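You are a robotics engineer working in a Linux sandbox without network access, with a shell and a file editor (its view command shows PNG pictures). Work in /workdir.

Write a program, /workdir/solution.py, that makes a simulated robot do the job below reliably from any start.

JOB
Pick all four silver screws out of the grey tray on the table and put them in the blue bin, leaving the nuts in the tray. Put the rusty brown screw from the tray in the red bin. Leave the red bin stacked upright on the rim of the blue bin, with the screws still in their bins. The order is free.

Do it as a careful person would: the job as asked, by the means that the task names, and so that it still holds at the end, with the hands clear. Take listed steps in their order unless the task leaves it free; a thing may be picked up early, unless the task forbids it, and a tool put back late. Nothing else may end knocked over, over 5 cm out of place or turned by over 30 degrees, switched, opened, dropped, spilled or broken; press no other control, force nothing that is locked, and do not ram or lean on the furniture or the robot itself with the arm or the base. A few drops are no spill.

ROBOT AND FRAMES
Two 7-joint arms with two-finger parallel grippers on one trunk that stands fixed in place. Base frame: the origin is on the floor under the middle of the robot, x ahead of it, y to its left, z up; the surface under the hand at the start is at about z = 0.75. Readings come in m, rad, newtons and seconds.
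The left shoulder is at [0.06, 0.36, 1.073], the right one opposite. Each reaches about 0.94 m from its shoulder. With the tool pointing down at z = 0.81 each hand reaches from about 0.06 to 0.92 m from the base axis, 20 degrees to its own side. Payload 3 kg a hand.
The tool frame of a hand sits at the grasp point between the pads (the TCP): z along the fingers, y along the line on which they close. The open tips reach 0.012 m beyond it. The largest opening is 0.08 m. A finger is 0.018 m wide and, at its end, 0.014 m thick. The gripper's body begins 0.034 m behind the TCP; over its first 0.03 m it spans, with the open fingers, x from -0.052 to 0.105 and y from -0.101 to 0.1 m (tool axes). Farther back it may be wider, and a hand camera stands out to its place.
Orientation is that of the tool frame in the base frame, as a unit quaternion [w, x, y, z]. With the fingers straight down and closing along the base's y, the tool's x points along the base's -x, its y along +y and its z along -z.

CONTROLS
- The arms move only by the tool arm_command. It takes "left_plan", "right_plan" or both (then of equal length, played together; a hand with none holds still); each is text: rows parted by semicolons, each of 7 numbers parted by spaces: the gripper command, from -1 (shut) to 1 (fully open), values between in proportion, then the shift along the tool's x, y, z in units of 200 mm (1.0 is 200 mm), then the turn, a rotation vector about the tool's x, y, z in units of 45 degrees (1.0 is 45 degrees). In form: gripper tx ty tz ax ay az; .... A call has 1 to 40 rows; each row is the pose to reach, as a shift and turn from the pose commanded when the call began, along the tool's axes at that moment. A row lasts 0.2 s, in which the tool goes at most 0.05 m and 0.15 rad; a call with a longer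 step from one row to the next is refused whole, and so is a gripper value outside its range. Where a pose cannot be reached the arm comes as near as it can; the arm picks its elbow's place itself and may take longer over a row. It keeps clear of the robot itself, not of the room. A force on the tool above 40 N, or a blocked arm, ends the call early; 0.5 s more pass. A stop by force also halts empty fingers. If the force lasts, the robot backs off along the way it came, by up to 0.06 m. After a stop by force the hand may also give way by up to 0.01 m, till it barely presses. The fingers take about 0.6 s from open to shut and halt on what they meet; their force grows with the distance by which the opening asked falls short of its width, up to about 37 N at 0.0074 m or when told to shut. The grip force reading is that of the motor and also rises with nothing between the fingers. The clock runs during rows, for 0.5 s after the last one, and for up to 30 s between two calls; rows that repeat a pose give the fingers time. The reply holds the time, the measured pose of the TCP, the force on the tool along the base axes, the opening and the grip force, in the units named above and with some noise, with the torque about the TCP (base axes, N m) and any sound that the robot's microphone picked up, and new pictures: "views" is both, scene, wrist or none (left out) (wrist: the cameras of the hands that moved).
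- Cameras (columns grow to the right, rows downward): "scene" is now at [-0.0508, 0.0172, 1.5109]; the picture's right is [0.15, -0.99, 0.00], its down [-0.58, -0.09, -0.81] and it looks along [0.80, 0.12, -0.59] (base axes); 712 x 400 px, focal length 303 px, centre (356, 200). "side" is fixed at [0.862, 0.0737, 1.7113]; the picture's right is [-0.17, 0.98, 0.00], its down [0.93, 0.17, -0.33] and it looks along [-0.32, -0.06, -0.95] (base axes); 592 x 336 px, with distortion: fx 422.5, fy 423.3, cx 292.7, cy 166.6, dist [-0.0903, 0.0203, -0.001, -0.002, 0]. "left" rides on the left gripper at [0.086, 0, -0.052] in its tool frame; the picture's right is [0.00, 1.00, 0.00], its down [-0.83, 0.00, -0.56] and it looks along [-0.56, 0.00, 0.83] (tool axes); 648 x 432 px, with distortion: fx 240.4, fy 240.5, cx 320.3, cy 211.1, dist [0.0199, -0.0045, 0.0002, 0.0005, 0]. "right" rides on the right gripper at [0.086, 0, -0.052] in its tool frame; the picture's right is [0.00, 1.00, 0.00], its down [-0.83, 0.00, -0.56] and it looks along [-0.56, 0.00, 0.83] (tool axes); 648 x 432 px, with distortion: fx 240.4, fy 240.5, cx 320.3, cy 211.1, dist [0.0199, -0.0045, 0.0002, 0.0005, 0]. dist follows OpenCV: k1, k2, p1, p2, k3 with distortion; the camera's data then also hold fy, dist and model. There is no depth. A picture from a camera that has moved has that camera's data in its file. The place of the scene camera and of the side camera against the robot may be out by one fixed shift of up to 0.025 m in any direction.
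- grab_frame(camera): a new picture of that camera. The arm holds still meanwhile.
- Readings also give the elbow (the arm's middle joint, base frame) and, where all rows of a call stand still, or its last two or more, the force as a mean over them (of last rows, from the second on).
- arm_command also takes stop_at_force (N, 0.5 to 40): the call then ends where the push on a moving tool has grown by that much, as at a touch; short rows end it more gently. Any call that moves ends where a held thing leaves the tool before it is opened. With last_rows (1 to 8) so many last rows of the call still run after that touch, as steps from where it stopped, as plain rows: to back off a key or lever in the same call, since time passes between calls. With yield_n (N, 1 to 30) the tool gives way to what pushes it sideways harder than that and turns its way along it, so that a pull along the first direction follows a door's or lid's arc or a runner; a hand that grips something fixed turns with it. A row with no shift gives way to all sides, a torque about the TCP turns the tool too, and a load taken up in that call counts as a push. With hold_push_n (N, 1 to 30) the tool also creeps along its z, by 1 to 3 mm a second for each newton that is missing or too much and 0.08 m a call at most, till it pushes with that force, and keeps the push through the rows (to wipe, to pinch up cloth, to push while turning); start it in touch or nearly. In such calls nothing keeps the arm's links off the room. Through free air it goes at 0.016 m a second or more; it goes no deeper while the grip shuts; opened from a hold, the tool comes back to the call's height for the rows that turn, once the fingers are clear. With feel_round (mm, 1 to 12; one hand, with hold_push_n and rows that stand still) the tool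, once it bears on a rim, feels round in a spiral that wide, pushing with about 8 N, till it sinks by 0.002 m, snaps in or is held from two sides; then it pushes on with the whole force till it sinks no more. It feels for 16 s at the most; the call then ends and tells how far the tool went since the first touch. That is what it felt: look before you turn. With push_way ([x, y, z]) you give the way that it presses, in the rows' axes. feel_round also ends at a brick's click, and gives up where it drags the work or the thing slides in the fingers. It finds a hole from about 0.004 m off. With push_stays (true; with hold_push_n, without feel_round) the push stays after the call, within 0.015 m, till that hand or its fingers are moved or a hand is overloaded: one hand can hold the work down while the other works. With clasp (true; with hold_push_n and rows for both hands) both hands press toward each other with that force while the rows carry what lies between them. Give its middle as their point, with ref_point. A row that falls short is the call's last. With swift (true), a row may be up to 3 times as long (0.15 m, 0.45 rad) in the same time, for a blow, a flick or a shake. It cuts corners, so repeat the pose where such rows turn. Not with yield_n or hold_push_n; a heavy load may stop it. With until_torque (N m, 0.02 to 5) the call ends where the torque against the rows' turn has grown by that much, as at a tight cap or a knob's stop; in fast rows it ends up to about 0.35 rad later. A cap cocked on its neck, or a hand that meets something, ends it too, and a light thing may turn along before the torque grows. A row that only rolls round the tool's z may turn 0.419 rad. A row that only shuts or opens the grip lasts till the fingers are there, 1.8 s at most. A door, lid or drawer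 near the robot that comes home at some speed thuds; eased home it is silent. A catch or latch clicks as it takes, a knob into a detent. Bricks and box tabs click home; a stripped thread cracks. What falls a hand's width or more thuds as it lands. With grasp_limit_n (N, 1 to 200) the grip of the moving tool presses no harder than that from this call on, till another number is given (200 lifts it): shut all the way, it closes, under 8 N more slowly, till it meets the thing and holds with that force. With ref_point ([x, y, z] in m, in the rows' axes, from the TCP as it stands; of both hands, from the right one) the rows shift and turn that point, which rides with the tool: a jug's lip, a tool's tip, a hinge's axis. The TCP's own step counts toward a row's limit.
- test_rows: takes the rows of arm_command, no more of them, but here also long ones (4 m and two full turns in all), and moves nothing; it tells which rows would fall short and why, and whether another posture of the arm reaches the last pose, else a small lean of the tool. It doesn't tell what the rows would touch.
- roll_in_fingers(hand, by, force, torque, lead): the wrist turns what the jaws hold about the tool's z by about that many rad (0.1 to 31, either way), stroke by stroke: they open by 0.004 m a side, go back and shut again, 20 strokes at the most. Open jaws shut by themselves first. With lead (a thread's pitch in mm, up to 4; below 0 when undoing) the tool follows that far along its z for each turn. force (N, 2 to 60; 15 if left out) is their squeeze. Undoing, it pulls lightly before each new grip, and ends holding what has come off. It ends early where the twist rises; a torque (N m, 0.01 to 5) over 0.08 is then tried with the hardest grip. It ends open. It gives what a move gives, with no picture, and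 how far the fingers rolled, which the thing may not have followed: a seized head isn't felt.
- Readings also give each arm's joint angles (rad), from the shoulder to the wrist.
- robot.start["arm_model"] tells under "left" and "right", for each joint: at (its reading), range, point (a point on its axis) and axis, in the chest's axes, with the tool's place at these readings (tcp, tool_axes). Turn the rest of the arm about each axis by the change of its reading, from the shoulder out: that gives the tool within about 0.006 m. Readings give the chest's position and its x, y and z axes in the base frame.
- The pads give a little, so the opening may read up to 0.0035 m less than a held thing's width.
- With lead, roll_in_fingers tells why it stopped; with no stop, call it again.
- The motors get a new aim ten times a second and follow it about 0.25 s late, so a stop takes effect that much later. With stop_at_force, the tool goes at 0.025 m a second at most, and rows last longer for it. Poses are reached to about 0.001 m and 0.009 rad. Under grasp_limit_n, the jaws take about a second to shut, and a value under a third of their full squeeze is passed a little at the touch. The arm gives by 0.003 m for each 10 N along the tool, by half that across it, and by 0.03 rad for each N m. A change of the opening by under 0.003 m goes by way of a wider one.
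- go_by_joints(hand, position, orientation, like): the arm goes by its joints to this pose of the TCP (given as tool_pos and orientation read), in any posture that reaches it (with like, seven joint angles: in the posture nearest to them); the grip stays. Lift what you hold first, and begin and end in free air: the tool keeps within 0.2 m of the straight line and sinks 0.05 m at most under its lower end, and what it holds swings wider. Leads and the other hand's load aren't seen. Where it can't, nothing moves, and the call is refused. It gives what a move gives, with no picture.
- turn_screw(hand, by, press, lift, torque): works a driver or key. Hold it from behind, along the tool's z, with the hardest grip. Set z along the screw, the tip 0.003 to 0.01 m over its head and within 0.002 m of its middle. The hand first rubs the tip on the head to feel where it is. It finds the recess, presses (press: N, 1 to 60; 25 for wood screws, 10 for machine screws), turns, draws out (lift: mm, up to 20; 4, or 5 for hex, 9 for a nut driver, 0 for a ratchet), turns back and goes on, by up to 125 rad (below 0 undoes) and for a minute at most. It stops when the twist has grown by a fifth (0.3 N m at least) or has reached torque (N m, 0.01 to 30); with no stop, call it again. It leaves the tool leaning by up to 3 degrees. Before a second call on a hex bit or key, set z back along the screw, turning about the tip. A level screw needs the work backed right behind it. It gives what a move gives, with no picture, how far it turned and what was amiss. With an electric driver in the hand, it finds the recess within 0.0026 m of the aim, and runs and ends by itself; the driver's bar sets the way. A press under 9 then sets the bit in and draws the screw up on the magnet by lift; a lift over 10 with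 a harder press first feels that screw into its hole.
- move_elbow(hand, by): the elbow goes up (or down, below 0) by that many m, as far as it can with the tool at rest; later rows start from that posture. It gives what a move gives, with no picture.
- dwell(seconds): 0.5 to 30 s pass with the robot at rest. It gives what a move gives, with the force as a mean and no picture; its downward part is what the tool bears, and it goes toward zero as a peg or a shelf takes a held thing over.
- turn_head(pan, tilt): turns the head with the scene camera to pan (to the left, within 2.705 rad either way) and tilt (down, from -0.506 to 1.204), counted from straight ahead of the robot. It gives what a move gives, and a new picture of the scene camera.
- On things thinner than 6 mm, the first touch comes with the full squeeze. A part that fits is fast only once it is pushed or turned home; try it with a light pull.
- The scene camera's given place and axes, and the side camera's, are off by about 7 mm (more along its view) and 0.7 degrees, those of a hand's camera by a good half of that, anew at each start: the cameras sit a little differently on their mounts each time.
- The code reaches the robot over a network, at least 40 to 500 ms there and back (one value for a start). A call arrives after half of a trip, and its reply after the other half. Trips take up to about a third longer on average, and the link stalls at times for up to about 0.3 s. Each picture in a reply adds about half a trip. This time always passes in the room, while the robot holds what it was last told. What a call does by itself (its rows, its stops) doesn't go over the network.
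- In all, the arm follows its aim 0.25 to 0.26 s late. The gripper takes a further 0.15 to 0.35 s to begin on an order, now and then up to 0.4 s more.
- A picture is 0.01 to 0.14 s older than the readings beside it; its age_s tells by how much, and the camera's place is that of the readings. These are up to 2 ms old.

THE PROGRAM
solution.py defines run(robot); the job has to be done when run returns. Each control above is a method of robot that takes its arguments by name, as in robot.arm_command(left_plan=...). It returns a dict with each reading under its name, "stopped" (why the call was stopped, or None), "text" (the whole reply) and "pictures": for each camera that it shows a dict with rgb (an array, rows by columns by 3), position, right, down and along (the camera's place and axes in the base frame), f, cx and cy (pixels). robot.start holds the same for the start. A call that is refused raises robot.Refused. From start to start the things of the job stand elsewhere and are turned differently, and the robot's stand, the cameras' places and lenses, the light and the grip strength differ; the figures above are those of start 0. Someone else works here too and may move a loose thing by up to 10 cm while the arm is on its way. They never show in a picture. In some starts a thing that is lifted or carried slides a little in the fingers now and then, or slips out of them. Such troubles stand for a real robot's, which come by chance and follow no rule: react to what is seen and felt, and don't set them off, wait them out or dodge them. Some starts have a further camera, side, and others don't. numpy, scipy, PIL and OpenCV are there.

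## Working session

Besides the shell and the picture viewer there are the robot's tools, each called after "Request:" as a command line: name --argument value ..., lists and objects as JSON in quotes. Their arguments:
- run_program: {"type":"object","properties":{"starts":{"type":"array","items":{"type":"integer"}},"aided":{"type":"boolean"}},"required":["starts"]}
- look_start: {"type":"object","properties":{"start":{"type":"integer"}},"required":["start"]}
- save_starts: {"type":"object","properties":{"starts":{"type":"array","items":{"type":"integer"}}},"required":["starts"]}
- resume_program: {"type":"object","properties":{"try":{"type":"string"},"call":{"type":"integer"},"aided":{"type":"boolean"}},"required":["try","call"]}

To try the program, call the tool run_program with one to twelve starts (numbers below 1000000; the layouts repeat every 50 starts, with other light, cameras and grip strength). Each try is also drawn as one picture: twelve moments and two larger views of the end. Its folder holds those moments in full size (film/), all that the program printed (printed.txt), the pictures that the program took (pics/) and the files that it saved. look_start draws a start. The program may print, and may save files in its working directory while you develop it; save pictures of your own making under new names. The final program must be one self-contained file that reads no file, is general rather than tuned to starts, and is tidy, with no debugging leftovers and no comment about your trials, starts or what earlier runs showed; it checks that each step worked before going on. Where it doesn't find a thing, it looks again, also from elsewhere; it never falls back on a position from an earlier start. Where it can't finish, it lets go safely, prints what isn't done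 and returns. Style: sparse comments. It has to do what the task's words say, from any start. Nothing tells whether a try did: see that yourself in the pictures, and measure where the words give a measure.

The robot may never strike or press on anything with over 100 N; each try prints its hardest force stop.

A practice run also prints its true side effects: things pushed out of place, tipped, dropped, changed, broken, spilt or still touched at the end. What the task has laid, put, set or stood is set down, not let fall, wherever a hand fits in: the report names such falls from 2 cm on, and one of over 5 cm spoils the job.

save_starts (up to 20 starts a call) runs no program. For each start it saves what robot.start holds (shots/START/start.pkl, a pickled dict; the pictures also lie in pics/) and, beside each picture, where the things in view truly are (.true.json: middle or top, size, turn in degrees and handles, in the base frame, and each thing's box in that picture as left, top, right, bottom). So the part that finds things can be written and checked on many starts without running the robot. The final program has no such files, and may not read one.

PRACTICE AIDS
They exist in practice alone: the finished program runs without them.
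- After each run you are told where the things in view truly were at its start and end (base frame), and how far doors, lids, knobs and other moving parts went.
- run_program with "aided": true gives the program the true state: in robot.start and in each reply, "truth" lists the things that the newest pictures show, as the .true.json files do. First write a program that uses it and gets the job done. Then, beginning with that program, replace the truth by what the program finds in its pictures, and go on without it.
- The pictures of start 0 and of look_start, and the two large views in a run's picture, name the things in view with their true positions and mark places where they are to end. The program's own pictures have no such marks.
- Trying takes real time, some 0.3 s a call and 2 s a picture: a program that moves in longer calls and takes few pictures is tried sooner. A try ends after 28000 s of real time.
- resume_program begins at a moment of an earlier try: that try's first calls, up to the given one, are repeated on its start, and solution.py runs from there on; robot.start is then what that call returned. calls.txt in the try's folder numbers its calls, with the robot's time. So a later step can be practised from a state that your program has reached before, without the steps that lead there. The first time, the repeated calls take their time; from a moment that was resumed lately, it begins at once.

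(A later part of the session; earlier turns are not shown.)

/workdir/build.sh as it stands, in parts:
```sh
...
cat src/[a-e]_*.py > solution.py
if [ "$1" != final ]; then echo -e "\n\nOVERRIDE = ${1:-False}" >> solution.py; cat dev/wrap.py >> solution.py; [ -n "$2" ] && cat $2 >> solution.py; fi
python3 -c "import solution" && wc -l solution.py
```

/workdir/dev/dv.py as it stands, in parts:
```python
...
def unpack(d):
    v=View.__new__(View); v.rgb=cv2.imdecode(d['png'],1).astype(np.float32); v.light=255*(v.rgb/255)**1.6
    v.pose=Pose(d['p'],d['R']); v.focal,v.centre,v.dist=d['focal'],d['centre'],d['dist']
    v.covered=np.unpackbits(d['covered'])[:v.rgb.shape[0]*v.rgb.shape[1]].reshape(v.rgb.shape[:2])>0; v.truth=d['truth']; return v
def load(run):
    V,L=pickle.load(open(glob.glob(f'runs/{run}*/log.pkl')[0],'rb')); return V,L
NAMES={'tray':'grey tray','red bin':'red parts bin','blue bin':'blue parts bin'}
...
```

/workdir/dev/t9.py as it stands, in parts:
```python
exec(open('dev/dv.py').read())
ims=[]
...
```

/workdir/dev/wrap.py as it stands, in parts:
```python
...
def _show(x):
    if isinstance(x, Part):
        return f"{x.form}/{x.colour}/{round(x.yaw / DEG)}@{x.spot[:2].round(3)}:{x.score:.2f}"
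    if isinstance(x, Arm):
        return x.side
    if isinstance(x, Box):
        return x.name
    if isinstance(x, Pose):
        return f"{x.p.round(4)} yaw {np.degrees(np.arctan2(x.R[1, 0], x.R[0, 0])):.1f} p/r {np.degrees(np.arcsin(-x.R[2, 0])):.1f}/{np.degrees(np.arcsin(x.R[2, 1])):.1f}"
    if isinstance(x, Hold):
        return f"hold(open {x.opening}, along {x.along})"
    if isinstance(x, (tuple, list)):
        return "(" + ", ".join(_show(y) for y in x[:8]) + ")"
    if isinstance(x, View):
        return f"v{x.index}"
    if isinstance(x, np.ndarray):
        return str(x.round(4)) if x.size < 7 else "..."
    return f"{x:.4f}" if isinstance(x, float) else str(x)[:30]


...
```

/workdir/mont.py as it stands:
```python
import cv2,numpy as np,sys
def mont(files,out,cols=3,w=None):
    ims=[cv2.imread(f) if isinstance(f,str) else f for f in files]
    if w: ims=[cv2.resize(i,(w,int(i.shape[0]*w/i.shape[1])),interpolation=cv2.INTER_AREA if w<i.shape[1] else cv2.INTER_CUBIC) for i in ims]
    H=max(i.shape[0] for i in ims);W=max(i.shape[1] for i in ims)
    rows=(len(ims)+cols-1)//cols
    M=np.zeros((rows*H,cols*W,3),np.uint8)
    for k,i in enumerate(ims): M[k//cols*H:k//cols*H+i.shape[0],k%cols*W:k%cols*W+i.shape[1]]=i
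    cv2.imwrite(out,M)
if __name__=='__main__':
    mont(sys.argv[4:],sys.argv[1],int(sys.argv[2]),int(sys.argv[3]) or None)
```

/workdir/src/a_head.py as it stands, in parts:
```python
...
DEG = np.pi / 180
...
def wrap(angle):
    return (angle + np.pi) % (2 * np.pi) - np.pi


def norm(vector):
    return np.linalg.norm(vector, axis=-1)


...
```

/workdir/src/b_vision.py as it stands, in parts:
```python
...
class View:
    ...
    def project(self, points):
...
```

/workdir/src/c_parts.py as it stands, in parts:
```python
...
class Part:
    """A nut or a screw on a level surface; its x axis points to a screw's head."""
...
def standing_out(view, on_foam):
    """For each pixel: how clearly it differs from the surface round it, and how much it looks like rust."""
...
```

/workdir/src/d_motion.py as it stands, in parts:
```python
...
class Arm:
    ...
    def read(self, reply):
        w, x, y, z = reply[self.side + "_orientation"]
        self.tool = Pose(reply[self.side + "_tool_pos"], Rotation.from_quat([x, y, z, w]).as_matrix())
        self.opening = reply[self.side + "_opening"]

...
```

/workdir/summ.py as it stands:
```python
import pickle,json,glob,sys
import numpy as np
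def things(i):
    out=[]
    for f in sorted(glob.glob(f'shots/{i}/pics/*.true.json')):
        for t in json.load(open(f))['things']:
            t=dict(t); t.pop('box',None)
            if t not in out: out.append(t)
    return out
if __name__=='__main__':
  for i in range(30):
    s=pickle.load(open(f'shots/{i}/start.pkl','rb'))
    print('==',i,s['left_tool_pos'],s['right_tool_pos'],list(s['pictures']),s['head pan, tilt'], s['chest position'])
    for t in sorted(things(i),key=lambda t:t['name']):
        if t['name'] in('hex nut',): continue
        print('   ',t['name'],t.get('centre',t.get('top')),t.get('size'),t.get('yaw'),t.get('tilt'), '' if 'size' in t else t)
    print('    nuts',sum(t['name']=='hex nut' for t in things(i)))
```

Request:
run_program --starts '[3,13,14,10,15,16,17,18]' --aided true

```text
start 3: the program ran to its end; ended at 506 s after 304 calls; force stops 1, the hardest at 40 N; side effects: none; picture: runs/015_start3/film.png
truly, at the start (base frame, m): button head screw middle [0.781, -0.04, 0.826], turned -90.0 degrees; blue parts bin middle [0.859, 0.184, 0.787], turned -28.0 degrees; button head screw middle [0.769, -0.16, 0.819], turned -90.0 degrees; button head screw middle [0.841, -0.16, 0.826], turned -90.0 degrees; button head screw middle [0.889, -0.16, 0.819], turned -90.0 degrees; rusty screw middle [0.769, -0.1, 0.819], turned -90.0 degrees; red parts bin middle [0.656, 0.265, 0.787], turned 99.0 degrees; blue bin's stacking rim top [0.859, 0.185, 0.819], turned -28.0 degrees; grey tray middle [0.831, -0.1, 0.809], turned -90.0 degrees; foam insert middle [0.831, -0.1, 0.784], turned -90.0 degrees; hex nut middle [0.857, -0.068, 0.817], turned -105.0 degrees; hex nut middle [0.866, -0.087, 0.817],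 turned -71.0 degrees; hex nut middle [0.883, -0.085, 0.817], turned -48.0 degrees
truly, at the end (base frame, m): blue parts bin middle [0.859, 0.184, 0.787], turned -28.0 degrees; rusty screw middle [0.671, 0.273, 0.758], turned -158.0 degrees; red parts bin middle [0.656, 0.265, 0.787], turned 99.0 degrees; blue bin's stacking rim top [0.859, 0.185, 0.819], turned -28.0 degrees; pick-up magnet middle [0.63, 0.51, 0.783], turned -90.0 degrees; top right small parts cabinet drawer middle [0.943, 0.496, 0.944], slid to 0.0 (shut 0.0, open 0.125); middle right small parts cabinet drawer middle [0.943, 0.496, 0.864], slid to 0.0 (shut 0.0, open 0.125); scale power key middle [0.522, -0.599, 0.784], slid to -0.0 (shut 0.0, open 0.002); scale tare key middle [0.522, -0.635, 0.784], slid to -0.0 (shut 0.0, open 0.002); bottom right small parts cabinet drawer middle [0.943, 0.496, 0.783], slid to 0.0 (shut 0.0, open 0.125); short screw middle [0.903, 0.577, 0.847], turned 3.0 degrees; scale part dial middle [0.531, -0.742, 0.793], turned to -45.0 degrees (shut -45.0, open 45.0); top third small parts cabinet drawer middle [0.943, 0.575, 0.944], slid to 0.0 (shut 0.0, open 0.125); middle third small parts cabinet drawer middle [0.943, 0.575, 0.864], slid to 0.0 (shut 0.0, open 0.125); grey tray middle [0.831, -0.1, 0.809], turned -90.0 degrees; foam insert middle [0.831, -0.102, 0.784], turned -90.0 degrees
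truly, parts that move: scale power key slides from 0 (shut) to 2 (open) mm: -0 at the start, -0 to -0 on the way, -0 at the end; scale tare key slides from 0 (shut) to 2 (open) mm: -0 at the start, -0 to -0 on the way, -0 at the end; gauge lifting knob slides from 0 (shut) to 25 (open) mm: -0 at the start, -0 to -0 on the way, -0 at the end; scale part dial turns from -45 (shut) to 45 (open) degrees: -45 at the start, -45 to -45 on the way, -45 at the end; top right small parts cabinet drawer slides from 0 (shut) to 125 (open) mm: 0 at the start, 0 to 0 on the way, 0 at the end; middle right small parts cabinet drawer slides from 0 (shut) to 125 (open) mm: 0 at the start, 0 to 0 on the way, 0 at the end; top third small parts cabinet drawer slides from 0 (shut) to 125 (open) mm: 0 at the start, 0 to 0 on the way, 0 at the end; bottom right small parts cabinet drawer slides from 0 (shut) to 125 (open) mm: 0 at the start, 0 to 0 on the way, 0 at the end
the left arm did not get to its goal|the fingers did not close on a screw|Traceback (most recent call last):|TypeError: unsupported format string passed to numpy.ndarray.__format_|
cpu 27 views 55

start 13: the program ran to its end; ended at 350 s after 212 calls; force stops 0; side effects: button head screw was let fall 2 cm into its place; button head screw was let fall 3 cm into its place; picture: runs/015_start13/film.png
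truly, at the start (base frame, m): button head screw middle [0.542, 0.01, 0.826], turned -90.0 degrees; blue parts bin middle [0.634, 0.315, 0.787], turned -43.0 degrees; button head screw middle [0.53, -0.11, 0.819], turned -90.0 degrees; button head screw middle [0.602, -0.11, 0.826], turned -90.0 degrees; button head screw middle [0.65, -0.11, 0.819], turned -90.0 degrees; rusty screw middle [0.53, -0.05, 0.819], turned -90.0 degrees; red parts bin middle [0.365, 0.278, 0.787], turned -103.0 degrees; blue bin's stacking rim top [0.635, 0.316, 0.819], turned -43.0 degrees; hex nut middle [0.627, -0.037, 0.817], turned -71.0 degrees; grey tray middle [0.592, -0.05, 0.809], turned -90.0 degrees; hex nut middle [0.618, -0.018, 0.817], turned -105.0 degrees; hex nut middle [0.644, -0.035, 0.817], turned -48.0 degrees; foam insert middle [0.592, -0.05, 0.784], turned -90.0 degrees; hex nut middle [0.649, -0.024, 0.817], turned -85.0 degrees; hex nut middle [0.64, 0.007, 0.817], turned -62.0 degrees; hex nut middle [0.669, -0.009, 0.82], turned -139.0 degrees
truly, at the end (base frame, m): blue parts bin middle [0.634, 0.315, 0.787], turned -43.0 degrees; rusty screw middle [0.348, 0.292, 0.757], turned -25.0 degrees; red parts bin middle [0.365, 0.278, 0.787], turned -103.0 degrees; blue bin's stacking rim top [0.635, 0.316, 0.819], turned -43.0 degrees; gauge lifting knob middle [0.5, -0.815, 0.919], slid to -0.0 (shut 0.0, open 0.025); scale power key middle [0.472, -0.549, 0.784], slid to -0.0 (shut 0.0, open 0.002); scale tare key middle [0.472, -0.585, 0.784], slid to -0.0 (shut 0.0, open 0.002); gauge power key middle [0.486, -0.815, 0.886], slid to -0.0 (shut 0.0, open 0.002); scale part dial middle [0.481, -0.692, 0.793], turned to -45.0 degrees (shut -45.0, open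 45.0); pick-up magnet middle [0.58, 0.56, 0.783], turned -90.0 degrees; counting scale middle [0.57, -0.62, 0.782], turned -90.0 degrees; grey tray middle [0.592, -0.05, 0.809], turned -90.0 degrees; foam insert middle [0.592, -0.05, 0.784], turned -90.0 degrees; thickness gauge middle [0.525, -0.815, 0.842], turned -90.0 degrees
truly, parts that move: scale power key slides from 0 (shut) to 2 (open) mm: -0 at the start, -0 to -0 on the way, -0 at the end; scale tare key slides from 0 (shut) to 2 (open) mm: -0 at the start, -0 to -0 on the way, -0 at the end; scale part dial turns from -45 (shut) to 45 (open) degrees: -45 at the start, -45 to -45 on the way, -45 at the end; top right small parts cabinet drawer slides from 0 (shut) to 125 (open) mm: 0 at the start, 0 to 0 on the way, 0 at the end; middle right small parts cabinet drawer slides from 0 (shut) to 125 (open) mm: 0 at the start, 0 to 0 on the way, 0 at the end; top third small parts cabinet drawer slides from 0 (shut) to 125 (open) mm: 0 at the start, 0 to 0 on the way, 0 at the end; bottom right small parts cabinet drawer slides from 0 (shut) to 125 (open) mm: 0 at the start, 0 to 0 on the way, 0 at the end; middle third small parts cabinet drawer slides from 0 (shut) to 125 (open) mm: 0 at the start, 0 to 0 on the way, 0 at the end
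Traceback (most recent call last):|TypeError: unsupported format string passed to numpy.ndarray.__format_|
cpu 24 views 41

start 14: the program ran to its end; ended at 608 s after 317 calls; force stops 0; side effects: button head screw was let fall 3 cm into its place; button head screw was let fall 3 cm into its place; picture: runs/015_start14/film.png
truly, at the start (base frame, m): button head screw middle [0.7, -0.096, 0.826], turned -90.0 degrees; blue parts bin middle [0.89, 0.123, 0.787], turned 32.0 degrees; button head screw middle [0.688, -0.216, 0.819], turned -90.0 degrees; button head screw middle [0.76, -0.216, 0.826], turned -90.0 degrees; button head screw middle [0.808, -0.216, 0.819], turned -90.0 degrees; rusty screw middle [0.688, -0.156, 0.819], turned -90.0 degrees; red parts bin middle [0.314, 0.09, 0.787], turned -166.0 degrees; blue bin's stacking rim top [0.889, 0.124, 0.819], turned 32.0 degrees; scale power key middle [0.472, -0.549, 0.784], slid to -0.0 (shut 0.0, open 0.002); scale tare key middle [0.472, -0.585, 0.784], slid to -0.0 (shut 0.0, open 0.002); counting scale middle [0.57, -0.62, 0.782], turned -90.0 degrees; hex nut middle [0.805, -0.084, 0.817], turned -39.0 degrees; grey tray middle [0.75, -0.156, 0.809], turned -90.0 degrees; hex nut middle [0.798, -0.099, 0.817], turned -62.0 degrees; hex nut middle [0.776, -0.124, 0.817], turned -105.0 degrees; hex nut middle [0.785, -0.143, 0.817], turned -71.0 degrees
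truly, at the end (base frame, m): blue parts bin middle [0.89, 0.123, 0.787], turned 32.0 degrees; rusty screw middle [0.415, 0.018, 0.757], turned 172.0 degrees; red parts bin middle [0.401, 0.031, 0.787], turned 75.0 degrees; blue bin's stacking rim top [0.889, 0.124, 0.819], turned 32.0 degrees; gauge lifting knob middle [0.5, -0.815, 0.919], slid to -0.0 (shut 0.0, open 0.025); scale power key middle [0.472, -0.549, 0.784], slid to -0.0 (shut 0.0, open 0.002); scale tare key middle [0.472, -0.585, 0.784], slid to -0.0 (shut 0.0, open 0.002); gauge power key middle [0.485, -0.815, 0.886], slid to -0.0 (shut 0.0, open 0.002); scale part dial middle [0.481, -0.692, 0.793], turned to -45.0 degrees (shut -45.0, open 45.0); counting scale middle [0.57, -0.62, 0.782], turned -90.0 degrees; grey tray middle [0.75, -0.156, 0.809], turned -90.0 degrees; foam insert middle [0.751, -0.156, 0.784], turned -90.0 degrees; thickness gauge middle [0.525, -0.815, 0.842], turned -90.0 degrees
truly, parts that move: scale power key slides from 0 (shut) to 2 (open) mm: -0 at the start, -0 to -0 on the way, -0 at the end; scale tare key slides from 0 (shut) to 2 (open) mm: -0 at the start, -0 to -0 on the way, -0 at the end; gauge lifting knob slides from 0 (shut) to 25 (open) mm: -0 at the start, -0 to -0 on the way, -0 at the end; scale part dial turns from -45 (shut) to 45 (open) degrees: -45 at the start, -45 to -45 on the way, -45 at the end; top right small parts cabinet drawer slides from 0 (shut) to 125 (open) mm: 0 at the start, 0 to 0 on the way, 0 at the end; middle right small parts cabinet drawer slides from 0 (shut) to 125 (open) mm: 0 at the start, 0 to 0 on the way, 0 at the end; bottom right small parts cabinet drawer slides from 0 (shut) to 125 (open) mm: 0 at the start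, 0 to 0 on the way, 0 at the end; gauge power key slides from 0 (shut) to 2 (open) mm: -0 at the start, -0 to -0 on the way, -0 at the end
Traceback (most recent call last):|TypeError: unsupported format string passed to numpy.ndarray.__format_|
cpu 25 views 55

start 10: the program ran to its end; ended at 340 s after 210 calls; force stops 0; side effects: none; picture: runs/015_start10/film.png
truly, at the start (base frame, m): button head screw middle [0.7, 0.066, 0.826], turned -90.0 degrees; blue parts bin middle [0.652, 0.351, 0.787], turned 123.0 degrees; button head screw middle [0.688, -0.054, 0.819], turned -90.0 degrees; button head screw middle [0.76, -0.054, 0.826], turned -90.0 degrees; button head screw middle [0.808, -0.054, 0.819], turned -90.0 degrees; rusty screw middle [0.688, 0.006, 0.819], turned -90.0 degrees; red parts bin middle [0.377, 0.046, 0.787], turned -30.0 degrees; blue bin's stacking rim top [0.651, 0.351, 0.819], turned 123.0 degrees; grey tray middle [0.75, 0.006, 0.809], turned -90.0 degrees; foam insert middle [0.75, 0.006, 0.784], turned -90.0 degrees; hex nut middle [0.785, 0.019, 0.817], turned -71.0 degrees; hex nut middle [0.776, 0.038, 0.817], turned -105.0 degrees; pick-up magnet middle [0.58, 0.51, 0.783], turned -90.0 degrees; hex nut middle [0.802, 0.021, 0.817], turned -48.0 degrees
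truly, at the end (base frame, m): blue parts bin middle [0.652, 0.351, 0.787], turned 123.0 degrees; button head screw middle [0.664, 0.391, 0.757], turned -148.0 degrees; rusty screw middle [0.363, 0.028, 0.757], turned -120.0 degrees; red parts bin middle [0.377, 0.046, 0.787], turned -30.0 degrees; blue bin's stacking rim top [0.651, 0.351, 0.819], turned 123.0 degrees; scale power key middle [0.472, -0.599, 0.784], slid to -0.0 (shut 0.0, open 0.002); scale tare key middle [0.472, -0.635, 0.784], slid to -0.0 (shut 0.0, open 0.002); gauge lifting knob middle [0.5, -0.865, 0.919], slid to -0.0 (shut 0.0, open 0.025); scale part dial middle [0.481, -0.742, 0.793], turned to -45.0 degrees (shut -45.0, open 45.0); counting scale middle [0.57, -0.67, 0.782], turned -90.0 degrees; grey tray middle [0.75, 0.006, 0.809], turned -90.0 degrees; foam insert middle [0.75, 0.006, 0.784], turned -90.0 degrees
truly, parts that move: scale power key slides from 0 (shut) to 2 (open) mm: -0 at the start, -0 to -0 on the way, -0 at the end; scale tare key slides from 0 (shut) to 2 (open) mm: -0 at the start, -0 to -0 on the way, -0 at the end; gauge lifting knob slides from 0 (shut) to 25 (open) mm: -0 at the start, -0 to -0 on the way, -0 at the end; scale part dial turns from -45 (shut) to 45 (open) degrees: -45 at the start, -45 to -45 on the way, -45 at the end; top right small parts cabinet drawer slides from 0 (shut) to 125 (open) mm: 0 at the start, 0 to 0 on the way, 0 at the end; middle right small parts cabinet drawer slides from 0 (shut) to 125 (open) mm: 0 at the start, 0 to 0 on the way, 0 at the end; top third small parts cabinet drawer slides from 0 (shut) to 125 (open) mm: 0 at the start, 0 to 0 on the way, 0 at the end; middle third small parts cabinet drawer slides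 from 0 (shut) to 125 (open) mm: 0 at the start, 0 to 0 on the way, 0 at the end
Traceback (most recent call last):|TypeError: unsupported format string passed to numpy.ndarray.__format_|
cpu 21 views 41

start 15: the program ran to its end; ended at 403 s after 212 calls; force stops 0; side effects: none; picture: runs/015_start15/film.png
truly, at the start (base frame, m): button head screw middle [0.678, 0.01, 0.826], turned -90.0 degrees; blue parts bin middle [0.779, 0.315, 0.787], turned -96.0 degrees; button head screw middle [0.666, -0.11, 0.819], turned -90.0 degrees; button head screw middle [0.738, -0.11, 0.826], turned -90.0 degrees; button head screw middle [0.786, -0.11, 0.819], turned -90.0 degrees; rusty screw middle [0.666, -0.05, 0.819], turned -90.0 degrees; red parts bin middle [0.292, 0.094, 0.787], turned 178.0 degrees; blue bin's stacking rim top [0.78, 0.315, 0.819], turned -96.0 degrees; hex nut middle [0.763, -0.037, 0.817], turned -71.0 degrees; grey tray middle [0.728, -0.05, 0.809], turned -90.0 degrees; hex nut middle [0.78, -0.035, 0.817], turned -48.0 degrees; hex nut middle [0.754, -0.018, 0.817], turned -105.0 degrees; foam insert middle [0.728, -0.05, 0.784], turned -90.0 degrees; hex nut middle [0.785, -0.024, 0.817], turned -85.0 degrees; hex nut middle [0.805, -0.009, 0.82], turned -139.0 degrees; hex nut middle [0.776, 0.007, 0.817], turned -62.0 degrees
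truly, at the end (base frame, m): blue parts bin middle [0.779, 0.315, 0.787], turned -96.0 degrees; rusty screw middle [0.289, 0.11, 0.757], turned -91.0 degrees; red parts bin middle [0.292, 0.094, 0.787], turned 178.0 degrees; blue bin's stacking rim top [0.78, 0.315, 0.819], turned -96.0 degrees; gauge lifting knob middle [0.55, -0.815, 0.919], slid to -0.0 (shut 0.0, open 0.025); scale power key middle [0.522, -0.549, 0.784], slid to -0.0 (shut 0.0, open 0.002); scale tare key middle [0.522, -0.585, 0.784], slid to -0.0 (shut 0.0, open 0.002); scale part dial middle [0.531, -0.692, 0.793], turned to -45.0 degrees (shut -45.0, open 45.0); counting scale middle [0.62, -0.62, 0.782], turned -90.0 degrees; grey tray middle [0.728, -0.05, 0.809], turned -90.0 degrees; foam insert middle [0.728, -0.05, 0.784], turned -90.0 degrees
truly, parts that move: gauge lifting knob slides from 0 (shut) to 25 (open) mm: -0 at the start, -0 to -0 on the way, -0 at the end; scale power key slides from 0 (shut) to 2 (open) mm: -0 at the start, -0 to -0 on the way, -0 at the end; scale tare key slides from 0 (shut) to 2 (open) mm: -0 at the start, -0 to -0 on the way, -0 at the end; scale part dial turns from -45 (shut) to 45 (open) degrees: -45 at the start, -45 to -45 on the way, -45 at the end; top right small parts cabinet drawer slides from 0 (shut) to 125 (open) mm: 0 at the start, 0 to 0 on the way, 0 at the end; middle right small parts cabinet drawer slides from 0 (shut) to 125 (open) mm: 0 at the start, 0 to 0 on the way, 0 at the end; top third small parts cabinet drawer slides from 0 (shut) to 125 (open) mm: 0 at the start, 0 to 0 on the way, 0 at the end; bottom right small parts cabinet drawer slides from 0 (shut) to 125 (open) mm: 0 at the start, 0 to 0 on the way, 0 at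 the end
Traceback (most recent call last):|TypeError: unsupported format string passed to numpy.ndarray.__format_|
cpu 25 views 41

start 16: the program ran to its end; ended at 414 s after 215 calls; force stops 0; side effects: none; picture: runs/015_start16/film.png
truly, at the start (base frame, m): button head screw middle [0.7, -0.116, 0.826], turned -90.0 degrees; blue parts bin middle [0.669, 0.161, 0.787], turned -144.0 degrees; button head screw middle [0.688, -0.236, 0.819], turned -90.0 degrees; button head screw middle [0.76, -0.236, 0.826], turned -90.0 degrees; button head screw middle [0.808, -0.236, 0.819], turned -90.0 degrees; rusty screw middle [0.688, -0.176, 0.819], turned -90.0 degrees; red parts bin middle [0.334, -0.164, 0.787], turned 113.0 degrees; blue bin's stacking rim top [0.67, 0.16, 0.819], turned -144.0 degrees; hex nut middle [0.805, -0.104, 0.817], turned -39.0 degrees; hex nut middle [0.798, -0.119, 0.817], turned -62.0 degrees; hex nut middle [0.776, -0.144, 0.817], turned -105.0 degrees; scale power key middle [0.472, -0.599, 0.784], slid to -0.0 (shut 0.0, open 0.002); hex nut middle [0.785, -0.163, 0.817], turned -71.0 degrees; grey tray middle [0.75, -0.176, 0.809], turned -90.0 degrees; hex nut middle [0.827, -0.135, 0.82], turned -139.0 degrees; hex nut middle [0.834, -0.126, 0.817], turned -53.0 degrees
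truly, at the end (base frame, m): button head screw middle [0.639, 0.206, 0.761], turned -13.0 degrees; blue parts bin middle [0.668, 0.164, 0.787], turned -144.0 degrees; button head screw middle [0.659, 0.194, 0.757], turned 157.0 degrees; button head screw middle [0.643, 0.161, 0.757], turned -133.0 degrees; button head screw middle [0.666, 0.167, 0.757], turned 142.0 degrees; rusty screw middle [0.351, -0.151, 0.757], turned -159.0 degrees; red parts bin middle [0.334, -0.164, 0.787], turned 113.0 degrees; blue bin's stacking rim top [0.668, 0.163, 0.819], turned -144.0 degrees; pick-up magnet middle [0.58, 0.51, 0.783], turned -90.0 degrees; tapped test plate middle [0.56, 0.69, 0.76], turned -90.0 degrees; grey tray middle [0.75, -0.176, 0.809], turned -90.0 degrees
truly, parts that move: scale power key slides from 0 (shut) to 2 (open) mm: -0 at the start, -0 to -0 on the way, -0 at the end; scale tare key slides from 0 (shut) to 2 (open) mm: -0 at the start, -0 to -0 on the way, -0 at the end; gauge lifting knob slides from 0 (shut) to 25 (open) mm: -0 at the start, -0 to -0 on the way, -0 at the end; scale part dial turns from -45 (shut) to 45 (open) degrees: -45 at the start, -45 to -45 on the way, -45 at the end; top right small parts cabinet drawer slides from 0 (shut) to 125 (open) mm: 0 at the start, 0 to 0 on the way, 0 at the end; middle right small parts cabinet drawer slides from 0 (shut) to 125 (open) mm: 0 at the start, 0 to 0 on the way, 0 at the end
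Traceback (most recent call last):|TypeError: unsupported format string passed to numpy.ndarray.__format_|
cpu 21 views 41

start 17: the program ran to its end; ended at 342 s after 207 calls; force stops 0; side effects: none; picture: runs/015_start17/film.png
truly, at the start (base frame, m): button head screw middle [0.745, -0.04, 0.826], turned -90.0 degrees; blue parts bin middle [0.583, 0.16, 0.787], turned -157.0 degrees; button head screw middle [0.733, -0.16, 0.819], turned -90.0 degrees; button head screw middle [0.805, -0.16, 0.826], turned -90.0 degrees; button head screw middle [0.853, -0.16, 0.819], turned -90.0 degrees; rusty screw middle [0.733, -0.1, 0.819], turned -90.0 degrees; red parts bin middle [0.324, -0.019, 0.787], turned 174.0 degrees; blue bin's stacking rim top [0.583, 0.159, 0.819], turned -157.0 degrees; grey tray middle [0.795, -0.1, 0.809], turned -90.0 degrees; foam insert middle [0.795, -0.1, 0.784], turned -90.0 degrees; hex nut middle [0.83, -0.087, 0.817], turned -71.0 degrees; hex nut middle [0.821, -0.068, 0.817], turned -105.0 degrees; hex nut middle [0.847, -0.085, 0.817], turned -48.0 degrees; hex nut middle [0.852, -0.074, 0.817], turned -85.0 degrees; top right small parts cabinet drawer middle [0.893, 0.496, 0.944], slid to 0.0 (shut 0.0, open 0.125); hex nut middle [0.843, -0.043, 0.817], turned -62.0 degrees
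truly, at the end (base frame, m): button head screw middle [0.579, 0.208, 0.757], turned 113.0 degrees; blue parts bin middle [0.582, 0.163, 0.787], turned -157.0 degrees; button head screw middle [0.572, 0.192, 0.757], turned -99.0 degrees; button head screw middle [0.573, 0.171, 0.757], turned -156.0 degrees; button head screw middle [0.544, 0.189, 0.757], turned 128.0 degrees; rusty screw middle [0.322, 0.004, 0.757], turned -99.0 degrees; red parts bin middle [0.324, -0.019, 0.787], turned 174.0 degrees; blue bin's stacking rim top [0.582, 0.162, 0.819], turned -157.0 degrees; yellow test screw middle [0.506, 0.672, 0.754], turned -120.0 degrees; pick-up magnet middle [0.58, 0.51, 0.783], turned -90.0 degrees; black test screw middle [0.56, 0.69, 0.768], turned -90.0 degrees; tapped test plate middle [0.56, 0.69, 0.76], turned -90.0 degrees
truly, parts that move: top right small parts cabinet drawer slides from 0 (shut) to 125 (open) mm: 0 at the start, 0 to 0 on the way, 0 at the end; scale power key slides from 0 (shut) to 2 (open) mm: -0 at the start, -0 to -0 on the way, -0 at the end; scale tare key slides from 0 (shut) to 2 (open) mm: -0 at the start, -0 to -0 on the way, -0 at the end; gauge lifting knob slides from 0 (shut) to 25 (open) mm: -0 at the start, -0 to -0 on the way, -0 at the end; scale part dial turns from -45 (shut) to 45 (open) degrees: -45 at the start, -45 to -45 on the way, -45 at the end; middle right small parts cabinet drawer slides from 0 (shut) to 125 (open) mm: 0 at the start, 0 to 0 on the way, 0 at the end
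Traceback (most recent call last):|TypeError: unsupported format string passed to numpy.ndarray.__format_|
cpu 22 views 41

start 18: the program ran to its end; ended at 347 s after 213 calls; force stops 0; side effects: button head screw was let fall 4 cm into its place; button head screw was let fall 5 cm into its place; button head screw was let fall 4 cm into its place; picture: runs/015_start18/film.png
truly, at the start (base frame, m): button head screw middle [0.75, -0.091, 0.826], turned -90.0 degrees; blue parts bin middle [0.678, 0.267, 0.787], turned 173.0 degrees; button head screw middle [0.738, -0.211, 0.819], turned -90.0 degrees; button head screw middle [0.81, -0.211, 0.826], turned -90.0 degrees; button head screw middle [0.858, -0.211, 0.819], turned -90.0 degrees; rusty screw middle [0.738, -0.151, 0.819], turned -90.0 degrees; red parts bin middle [0.351, -0.022, 0.787], turned 93.0 degrees; blue bin's stacking rim top [0.678, 0.266, 0.819], turned 173.0 degrees; scale power key middle [0.522, -0.499, 0.784], slid to -0.0 (shut 0.0, open 0.002); scale tare key middle [0.522, -0.535, 0.784], slid to -0.0 (shut 0.0, open 0.002)
truly, at the end (base frame, m): button head screw middle [0.684, 0.303, 0.757], turned -100.0 degrees; blue parts bin middle [0.678, 0.267, 0.787], turned 173.0 degrees; button head screw middle [0.699, 0.298, 0.757], turned -18.0 degrees; button head screw middle [0.654, 0.247, 0.757], turned 31.0 degrees; button head screw middle [0.712, 0.286, 0.757], turned 45.0 degrees; rusty screw middle [0.372, -0.011, 0.757], turned 8.0 degrees; red parts bin middle [0.351, -0.022, 0.787], turned 93.0 degrees; blue bin's stacking rim top [0.678, 0.266, 0.819], turned 173.0 degrees; pick-up magnet middle [0.63, 0.61, 0.783], turned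 -90.0 degrees
truly, parts that move: scale power key slides from 0 (shut) to 2 (open) mm: -0 at the start, -0 to -0 on the way, -0 at the end; scale tare key slides from 0 (shut) to 2 (open) mm: -0 at the start, -0 to -0 on the way, -0 at the end; gauge lifting knob slides from 0 (shut) to 25 (open) mm: -0 at the start, -0 to -0 on the way, -0 at the end; scale part dial turns from -45 (shut) to 45 (open) degrees: -45 at the start, -45 to -45 on the way, -45 at the end; top right small parts cabinet drawer slides from 0 (shut) to 125 (open) mm: 0 at the start, 0 to 0 on the way, 0 at the end; middle right small parts cabinet drawer slides from 0 (shut) to 125 (open) mm: 0 at the start, 0 to 0 on the way, 0 at the end; bottom right small parts cabinet drawer slides from 0 (shut) to 125 (open) mm: 0 at the start, 0 to 0 on the way, 0 at the end
Traceback (most recent call last):|TypeError: unsupported format string passed to numpy.ndarray.__format_|
cpu 20 views 41
```

```bash
cd /workdir; python3 - <<'E'
import sys; sys.path.insert(0,'/workdir/dev'); from sub import sub
sub('dev/wrap.py','    if isinstance(x, Pose):\n','    if isinstance(x, Pose) and x.p.ndim > 1:\n        return "poses"\n    if isinstance(x, Pose):\n')
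E
for s in 18 13 14; do echo == $s; grep -A3 "deposit" runs/015_start$s/trace.txt | grep -v "find \|deposit" | cut -c1-150 >/dev/null; grep "feel\|set_grip.*(0)\|plan_pick" runs/015_start$s/trace.txt | awk '/plan_pick/{p=$0;next} /set_grip/{print p, $NF; next} /, 3\) ->/{print}' | cut -c5-170; done; echo; grep -B12 -A8 STOP runs/015_start3/trace.txt | cut -c1-250
```

```text
== 18
plan_pick  (lying/silver/0@[ 0.738 -0.211]:0.56) -> (right, hold(open 0.019, along 0.009000000000000001)) 0.0097
feel right ([0.6726 0.2302 0.8131] yaw -126.5 p/r 30.0/6.9, 3) -> False at [0.6724 0.2305 0.8129] yaw -126.4 p/r 30.2/7.1 F [-0.2, -0.3, 0.2]
plan_pick  (standing/silver/0@[ 0.75  -0.092]:0.58) -> (left, hold(open 0.022, along -0.008)) 0.0048
feel left ([0.6742 0.3031 0.7865] yaw -171.5 p/r -0.0/-0.0, 3) -> False at [0.6743 0.3044 0.7854] yaw -171.3 p/r 0.0/0.2 F [0.3, -0.2, -0.6]
plan_pick  (lying/silver/0@[ 0.859 -0.211]:0.57) -> (right, hold(open 0.019, along 0.009000000000000001)) 0.0096
feel right ([0.6729 0.2303 0.8131] yaw -126.6 p/r 30.0/6.9, 3) -> False at [0.6742 0.2312 0.8138] yaw -126.5 p/r 29.9/7.2 F [-0.6, 0.3, -0.1]
plan_pick  (standing/silver/0@[ 0.811 -0.213]:0.58) -> (right, hold(open 0.022, along -0.008)) 0.0051
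feel right ([0.6633 0.2358 0.8143] yaw -156.6 p/r 20.0/-0.0, 3) -> False at [0.664  0.2336 0.8161] yaw -156.7 p/r 20.0/-0.0 F [-0.2, 0.5, 0.5]
plan_pick  (lying/rusty/0@[ 0.739 -0.151]:0.90) -> (right, hold(open 0.016, along -0.004)) 0.0045
feel right ([ 0.3734 -0.0229  0.7792] yaw -87.1 p/r 10.0/7.9, 3) -> False at [ 0.3721 -0.0233  0.7789] yaw -87.0 p/r 9.9/7.5 F [0.3, 0.1, -0.3]
== 13
plan_pick  (standing/silver/0@[0.542 0.01 ]:0.56) -> (left, hold(open 0.022, along -0.008)) 0.005
feel left ([0.6043 0.2951 0.783 ] yaw 136.8 p/r -0.0/-0.0, 3) -> False at [0.6046 0.2951 0.7826] yaw 136.8 p/r -0.1/0.2 F [0.2, 0.2, -0.9]
plan_pick  (standing/silver/0@[ 0.602 -0.11 ]:0.62) -> (left, hold(open 0.022, along -0.008)) 0.0047
feel left ([0.6156 0.2842 0.7865] yaw 151.9 p/r -0.0/-0.0, 3) -> False at [0.6161 0.284  0.7871] yaw 151.8 p/r 0.1/0.1 F [-0.4, -0.4, 0.0]
plan_pick  (lying/silver/0@[ 0.651 -0.11 ]:0.61) -> (left, hold(open 0.016, along -0.004)) 0.0042
feel left ([0.6235 0.2959 0.7792] yaw 136.9 p/r 10.0/7.9, 3) -> True at [0.6239 0.2956 0.7916] yaw 136.8 p/r 10.0/7.9 F [0.2, -0.1, 0.3]
plan_pick  (lying/silver/0@[ 0.53 -0.11]:0.56) -> (left, hold(open 0.016, along -0.004)) 0.0045
feel left ([0.6092 0.2924 0.7797] yaw 136.8 p/r 10.0/-7.9, 3) -> True at [0.6091 0.2931 0.7908] yaw 136.7 p/r 10.0/-8.0 F [-0.7, 0.1, 0.2]
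plan_pick  (lying/rusty/0@[ 0.53  -0.051]:0.81) -> (right, hold(open 0.016, along -0.004)) 0.0047
feel right ([0.3425 0.2818 0.7778] yaw -103.5 p/r 10.0/-7.9, 3) -> False at [0.3436 0.2804 0.7771] yaw -103.4 p/r 10.0/-8.0 F [-0.3, 0.3, -0.7]
== 14
plan_pick  (lying/silver/0@[ 0.688 -0.216]:0.57) -> (left, hold(open 0.019, along 0.009000000000000001)) 0.0099
feel left ([0.8757 0.1529 0.8014] yaw 166.9 p/r 20.0/-0.0, 3) -> False at [0.8753 0.1551 0.801 ] yaw 167.1 p/r 20.2/-0.1 F [-0.2, -0.1, -0.8]
plan_pick  (lying/silver/0@[ 0.808 -0.217]:0.55) -> (right, hold(open 0.016, along -0.004)) 0.0045
plan_pick  (lying/silver/30@[ 0.4   -0.116]:0.43) -> (left, hold(open 0.016, along -0.004)) 0.0047
feel left ([0.8758 0.1528 0.8014] yaw 166.9 p/r 20.0/-0.0, 3) -> False at [0.8751 0.1521 0.8026] yaw 166.8 p/r 19.9/0.1 F [-0.4, 0.4, -0.6]
plan_pick  (standing/silver/0@[ 0.761 -0.217]:0.57) -> (right, hold(open 0.022, along -0.008)) 0.0053
plan_pick  (standing/silver/0@[0.519 0.15 ]:0.52) -> (left, hold(open 0.022, along -0.008)) 0.005
feel left ([0.8759 0.153  0.8014] yaw 166.9 p/r 20.0/-0.0, 3) -> False at [0.8759 0.1535 0.8024] yaw 167.0 p/r 20.1/0.1 F [0.1, -0.1, 0.3]
plan_pick  (standing/silver/0@[ 0.701 -0.096]:0.52) -> (left, hold(open 0.022, along -0.008)) 0.0052
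feel left ([0.876  0.1529 0.8014] yaw 166.9 p/r 20.0/-0.0, 3) -> False at [0.8761 0.154  0.8017] yaw 167.1 p/r 20.1/-0.0 F [0.1, 0.0, -0.2]
plan_pick  (lying/rusty/0@[ 0.689 -0.157]:0.78) -> (right, hold(open 0.016, along -0.004)) 0.0049
feel right ([0.3069 0.1097 0.7778] yaw -166.0 p/r 10.0/-7.9, 3) -> False at [0.3067 0.1095 0.7779] yaw -166.1 p/r 10.0/-7.9 F [-0.3, -0.2, 0.0]
feel right ([0.3588 0.0897 0.801 ] yaw -76.1 p/r 0.0/0.0, 3) -> False at [0.3605 0.0886 0.8009] yaw -76.2 p/r 0.2/-0.0 F [0.3, -0.2, -0.2]
plan_pick  (lying/rusty/0@[ 0.689 -0.157]:0.78) -> (right, hold(open 0.016, along -0.004)) 0.0082

    scan (v19) nuts 0 | lying/silver/0@[ 0.892 -0.161]:0.73 err 3.3
    feel right ([ 0.8991 -0.158   0.8299] yaw 180.0 p/r 28.0/-10.6) -> True at [ 0.8996 -0.1575  0.8335] yaw -179.7 p/r 27.8/-10.8 F [-1.0, -0.3, 0.4]
    set_grip right (0) -> 0.0095
[168s] set_down (right)
    feel right ([0.4335 0.009  0.7574] yaw -134.7 p/r 27.8/-10.8) -> True at [0.4344 0.0096 0.7683] yaw -134.6 p/r 27.6/-10.9 F [0.9, 0.1, 0.2]
    set_grip right (0.0220) -> 0.0217
[185s] pick (lying/silver/45@[0.43 0.  ]:1.00)
    plan_pick  (lying/silver/45@[0.43 0.  ]:1.00) -> (left, hold(open 0.016, along -0.004))
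    scan (v21, v22) nuts 0 | lying/silver/40@[ 0.429 -0.001]:0.41 err 1.1
    plan_pick  (lying/silver/40@[ 0.429 -0.001]:0.41) -> (left, hold(open 0.016, along -0.004))
    scan (v23) nuts 0 | lying/silver/40@[0.43 0.  ]:0.71 err 1.1
    feel left ([ 0.4259 -0.0035  0.759 ] yaw 40.0 p/r -0.0/0.0) -> True at [ 0.4266 -0.0037  0.7625] yaw 40.0 p/r -0.2/0.1 F [-0.3, 0.7, 0.8]
      #124 STOP stopped in row 1 (left hand): the force on the tool passed its limit at 40 N (the readings are from after the stop); the commanded pose is now the mea
      SHORT [ 0.4266 -0.0037  0.7625] yaw 40.0 p/r -0.2/0.1 err [ 0.1943 -0.2293 -0.3996  1.1953  2.5625  0.004 ] ([0.419, 0.548, 0.304, 2.281, -0.469, 0.368, -1.321], [0.261, 0.2411, 1.3046], '')
the left arm did not get to its goal
[220s] pick (standing/silver/0@[ 0.84  -0.162]:0.56)
    plan_pick  (standing/silver/0@[ 0.84  -0.162]:0.56) -> (right, hold(open 0.022, along -0.008))
    scan (v24, v25) nuts 0 | standing/silver/0@[ 0.841 -0.162]:0.52 err 0.7
    plan_pick  (standing/silver/0@[ 0.841 -0.162]:0.52) -> (right, hold(open 0.022, along -0.008))
    scan (v26) nuts 0 | standing/silver/0@[ 0.841 -0.163]:0.91 err 1.6 | standing/silver/0@[ 0.84  -0.155]:0.35 err 6.4
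    feel right ([ 0.8392 -0.1622  0.8388] yaw -75.0 p/r -0.0/-9.0) -> False at [ 0.8404 -0.1628  0.8397] yaw -74.8 p/r 0.1/-8.8 F [0.2, 0.2, -1.4]
```

```bash
cd /workdir; python3 - <<'E'
exec(open('dev/dv.py').read())
V,L=load('015_start3')
for e in L:
    if e[0]=='move' and 121<e[1]<129: print(e[1],e[2],e[3],e[7],e[8],repr(e[9][:330]),e[10])
# forces after closing, all picks
for run in sorted(glob.glob('runs/015*')):
    V,L=pickle.load(open(run+'/log.pkl','rb')); M=[e for e in L if e[0]=='move']
    print(run[5:],' '.join(f"[{e[3][2]:.3f} {e[7]*1000:.1f} {e[8][2]}]" for p,e in zip(M,M[1:]) if e[10].startswith('-1.0') and not p[10].startswith('-1.0') and p[2]==e[2]))
E
grep -v "find \|refine\|plan_pick" runs/015_start3/trace.txt | awk '/^\[220s/{f=1} f' | grep "^\[\|^[a-z]\|set_grip" | cut -c1-100 | head -40
```

```text
122 left [0.4254, -0.003, 0.7917] 0.0156 [-0.3, 0.0, -0.3] '' -0.60000 -0.00071 -0.00177 0.15182 -0.00151 0.00143 -0.00012
123 left [0.4266, -0.0037, 0.7625] 0.0156 [-0.3, 0.7, 0.8] '' -0.60000 -0.00010 0.00134 0.16435 0.00076 -0.00208 -0.00014
124 left [0.4266, -0.0034, 0.7629] 0.0105 [0.3, 0.3, -0.1] '' -1.00000 0.00000 0.00000 0.00000 0.00000 0.00000 0.00000
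127 left [0.3898, 0.5589, 1.1219] 0.0 [0.2, 0.2, -0.4] '' -1.00000 1.68095 -2.27600 -1.79080 0.00580 -0.00654 -1.77809
015_start10 [0.835 5.3 -0.5] [0.833 9.9 -0.2] [0.838 4.7 -0.6] [0.829 4.8 -0.1] [0.827 4.6 -0.2]
015_start13 [0.835 5.0 -0.4] [0.836 4.7 0.3] [0.829 4.2 -0.1] [0.829 4.5 -0.1] [0.827 4.7 0.5]
015_start14 [0.833 9.9 -0.3] [0.829 4.5 0.5] [0.762 4.7 0.6] [0.836 5.3 -0.3] [0.771 5.0 -0.4] [0.837 5.2 -0.4] [0.827 4.9 0.5] [0.801 8.2 0.8]
015_start15 [0.829 4.5 0.0] [0.836 4.9 -0.3] [0.833 9.6 0.1] [0.840 4.6 0.1] [0.827 4.6 0.3]
015_start16 [0.835 4.7 0.4] [0.835 4.9 -0.5] [0.829 4.4 -0.1] [0.829 4.7 0.3] [0.827 4.3 0.2]
015_start17 [0.835 4.7 -0.2] [0.832 4.5 3.4] [0.835 5.0 0.0] [0.829 4.4 0.1] [0.827 4.6 0.3]
015_start18 [0.829 9.7 0.8] [0.838 4.8 0.1] [0.831 9.6 -0.4] [0.838 5.1 1.5] [0.827 4.5 0.8]
015_start3 [0.834 9.7 0.0] [0.833 9.5 0.3] [0.763 10.5 -0.1] [0.840 4.5 0.0] [0.771 4.7 0.0] [0.839 4.8 -0.2] [0.762 10.4 -0.1] [0.831 10.2 -0.9]
[220s] pick (standing/silver/0@[ 0.84  -0.162]:0.56)
    set_grip right (0) -> 0.0045
[257s] set_down (right)
    set_grip right (0.0220) -> 0.0216
[272s] pick (standing/silver/45@[0.4  0.15]:1.00)
    set_grip left (0) -> 0.0047
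[308s] deposit (left, blue bin)
    set_grip left (0.0220) -> 0.0217
[326s] pick (standing/silver/0@[ 0.781 -0.042]:0.53)
    set_grip left (0) -> 0.0048
[350s] deposit (left, blue bin)
    set_grip left (0.0220) -> 0.022
[367s] pick (lying/silver/40@[ 0.429 -0.001]:0.41)
    set_grip left (0) -> 0.0104
[397s] deposit (left, blue bin)
    set_grip left (0.0220) -> 0.0224
[415s] pick (lying/rusty/0@[ 0.769 -0.101]:0.64)
    set_grip left (0.0160) -> 0.0165
the fingers did not close on a screw
[439s] pick (lying/rusty/0@[ 0.769 -0.101]:0.86)
    set_grip left (0) -> 0.0102
[466s] deposit (left, red bin)
    set_grip left (0.0220) -> 0.0218
[484s] stack ()
```

```bash
cd /workdir; grep -v "find \|refine" runs/015_start3/trace.txt | awk '/^\[367s/{f=1} f' | cut -c1-170 | head -26; python3 - <<'E'
exec(open('dev/dv.py').read())
V,L=load('015_start3')
ims=[]
for i in (21,22,23):
    v=unpack(V[i]); t=min((t for t in v.truth if 'screw' in t['name']),key=lambda t:norm(np.subtract(t['centre'],[.43,0,.755]))); print(t['centre'],t['yaw'])
    p=Part('lying',40*DEG,np.array([.429,-.001,.75])); c=v.project(p.spot)
    im=cv2.resize(cv2.getRectSubPix(v.rgb[...,::-1].astype(np.uint8),(80,80),tuple(map(float,c))),None,fx=4,fy=4,interpolation=cv2.INTER_CUBIC)
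    ev=cv2.resize(cv2.getRectSubPix((standing_out(v,False)[0]*255).astype(np.uint8),(80,80),tuple(map(float,c))),None,fx=4,fy=4)
    ev=cv2.cvtColor(ev,cv2.COLOR_GRAY2BGR)
    for q in p.pieces: cv2.polylines(ev,[cv2.convexHull(((v.project(q)-c+40)*4).astype(np.int32))],True,(0,0,255))
    ims.append(np.vstack([im,ev]))
cv2.imwrite('v/a.png',np.hstack(ims))
E
```

```text
[367s] pick (lying/silver/40@[ 0.429 -0.001]:0.41)
    plan_pick  (lying/silver/40@[ 0.429 -0.001]:0.41) -> (left, hold(open 0.019, along 0.009000000000000001))
    scan (v38, v39) nuts 0 | lying/silver/40@[ 0.429 -0.001]:0.44 err 1.1
    plan_pick  (lying/silver/40@[ 0.429 -0.001]:0.44) -> (left, hold(open 0.019, along 0.009000000000000001))
    scan (v40) nuts 0 | lying/silver/40@[ 0.43  -0.001]:0.71 err 0.5
    feel left ([0.4362 0.0042 0.759 ] yaw -140.0 p/r -0.0/0.0) -> True at [0.4372 0.0043 0.7622] yaw -139.9 p/r -0.1/0.1 F [0.2, -0.1, -0.3]
    set_grip left (0) -> 0.0104
[397s] deposit (left, blue bin)
    feel left ([0.8467 0.1649 0.7778] yaw 152.3 p/r 10.0/7.9, 3) -> True at [0.8474 0.1658 0.791 ] yaw 152.2 p/r 9.9/7.8 F [-0.3, 0.1, 0.7]
    set_grip left (0.0220) -> 0.0224
[415s] pick (lying/rusty/0@[ 0.769 -0.101]:0.64)
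    plan_pick  (lying/rusty/0@[ 0.769 -0.101]:0.64) -> (left, hold(open 0.016, along -0.004))
    scan (v43, v44) nuts 0 | lying/rusty/0@[ 0.769 -0.101]:0.86 err 0.7
    plan_pick  (lying/rusty/0@[ 0.769 -0.101]:0.86) -> (left, hold(open 0.016, along -0.004))
    scan (v45) nuts 0 | lying/rusty/0@[ 0.77  -0.102]:0.93 err 1.5
    feel left ([ 0.7664 -0.1016  0.8255] yaw 180.0 p/r 22.0/0.0) -> True at [ 0.766  -0.102   0.8488] yaw 180.0 p/r 21.8/0.0 F [0.1, 0.4, 0.2]
    set_grip left (0.0160) -> 0.0165
the fingers did not close on a screw
[439s] pick (lying/rusty/0@[ 0.769 -0.101]:0.86)
    plan_pick  (lying/rusty/0@[ 0.769 -0.101]:0.86) -> (left, hold(open 0.019, along 0.009000000000000001))
    scan (v46, v47) nuts 0 | lying/rusty/0@[ 0.769 -0.101]:0.87 err 0.7
    plan_pick  (lying/rusty/0@[ 0.769 -0.101]:0.87) -> (left, hold(open 0.019, along 0.009000000000000001))
    scan (v48) nuts 0 | lying/rusty/0@[ 0.77  -0.102]:0.95 err 1.5
    feel left ([ 0.7792 -0.1006  0.8272] yaw 180.0 p/r 22.0/-4.2) -> True at [ 0.7798 -0.0997  0.8308] yaw 179.9 p/r 22.0/-4.1 F [0.0, -0.3, -0.2]
    set_grip left (0) -> 0.0102
[466s] deposit (left, red bin)
[0.429, 0.0, 0.754] -41.0
[0.429, 0.0, 0.754] -41.0
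[0.429, 0.0, 0.754] -41.0
```

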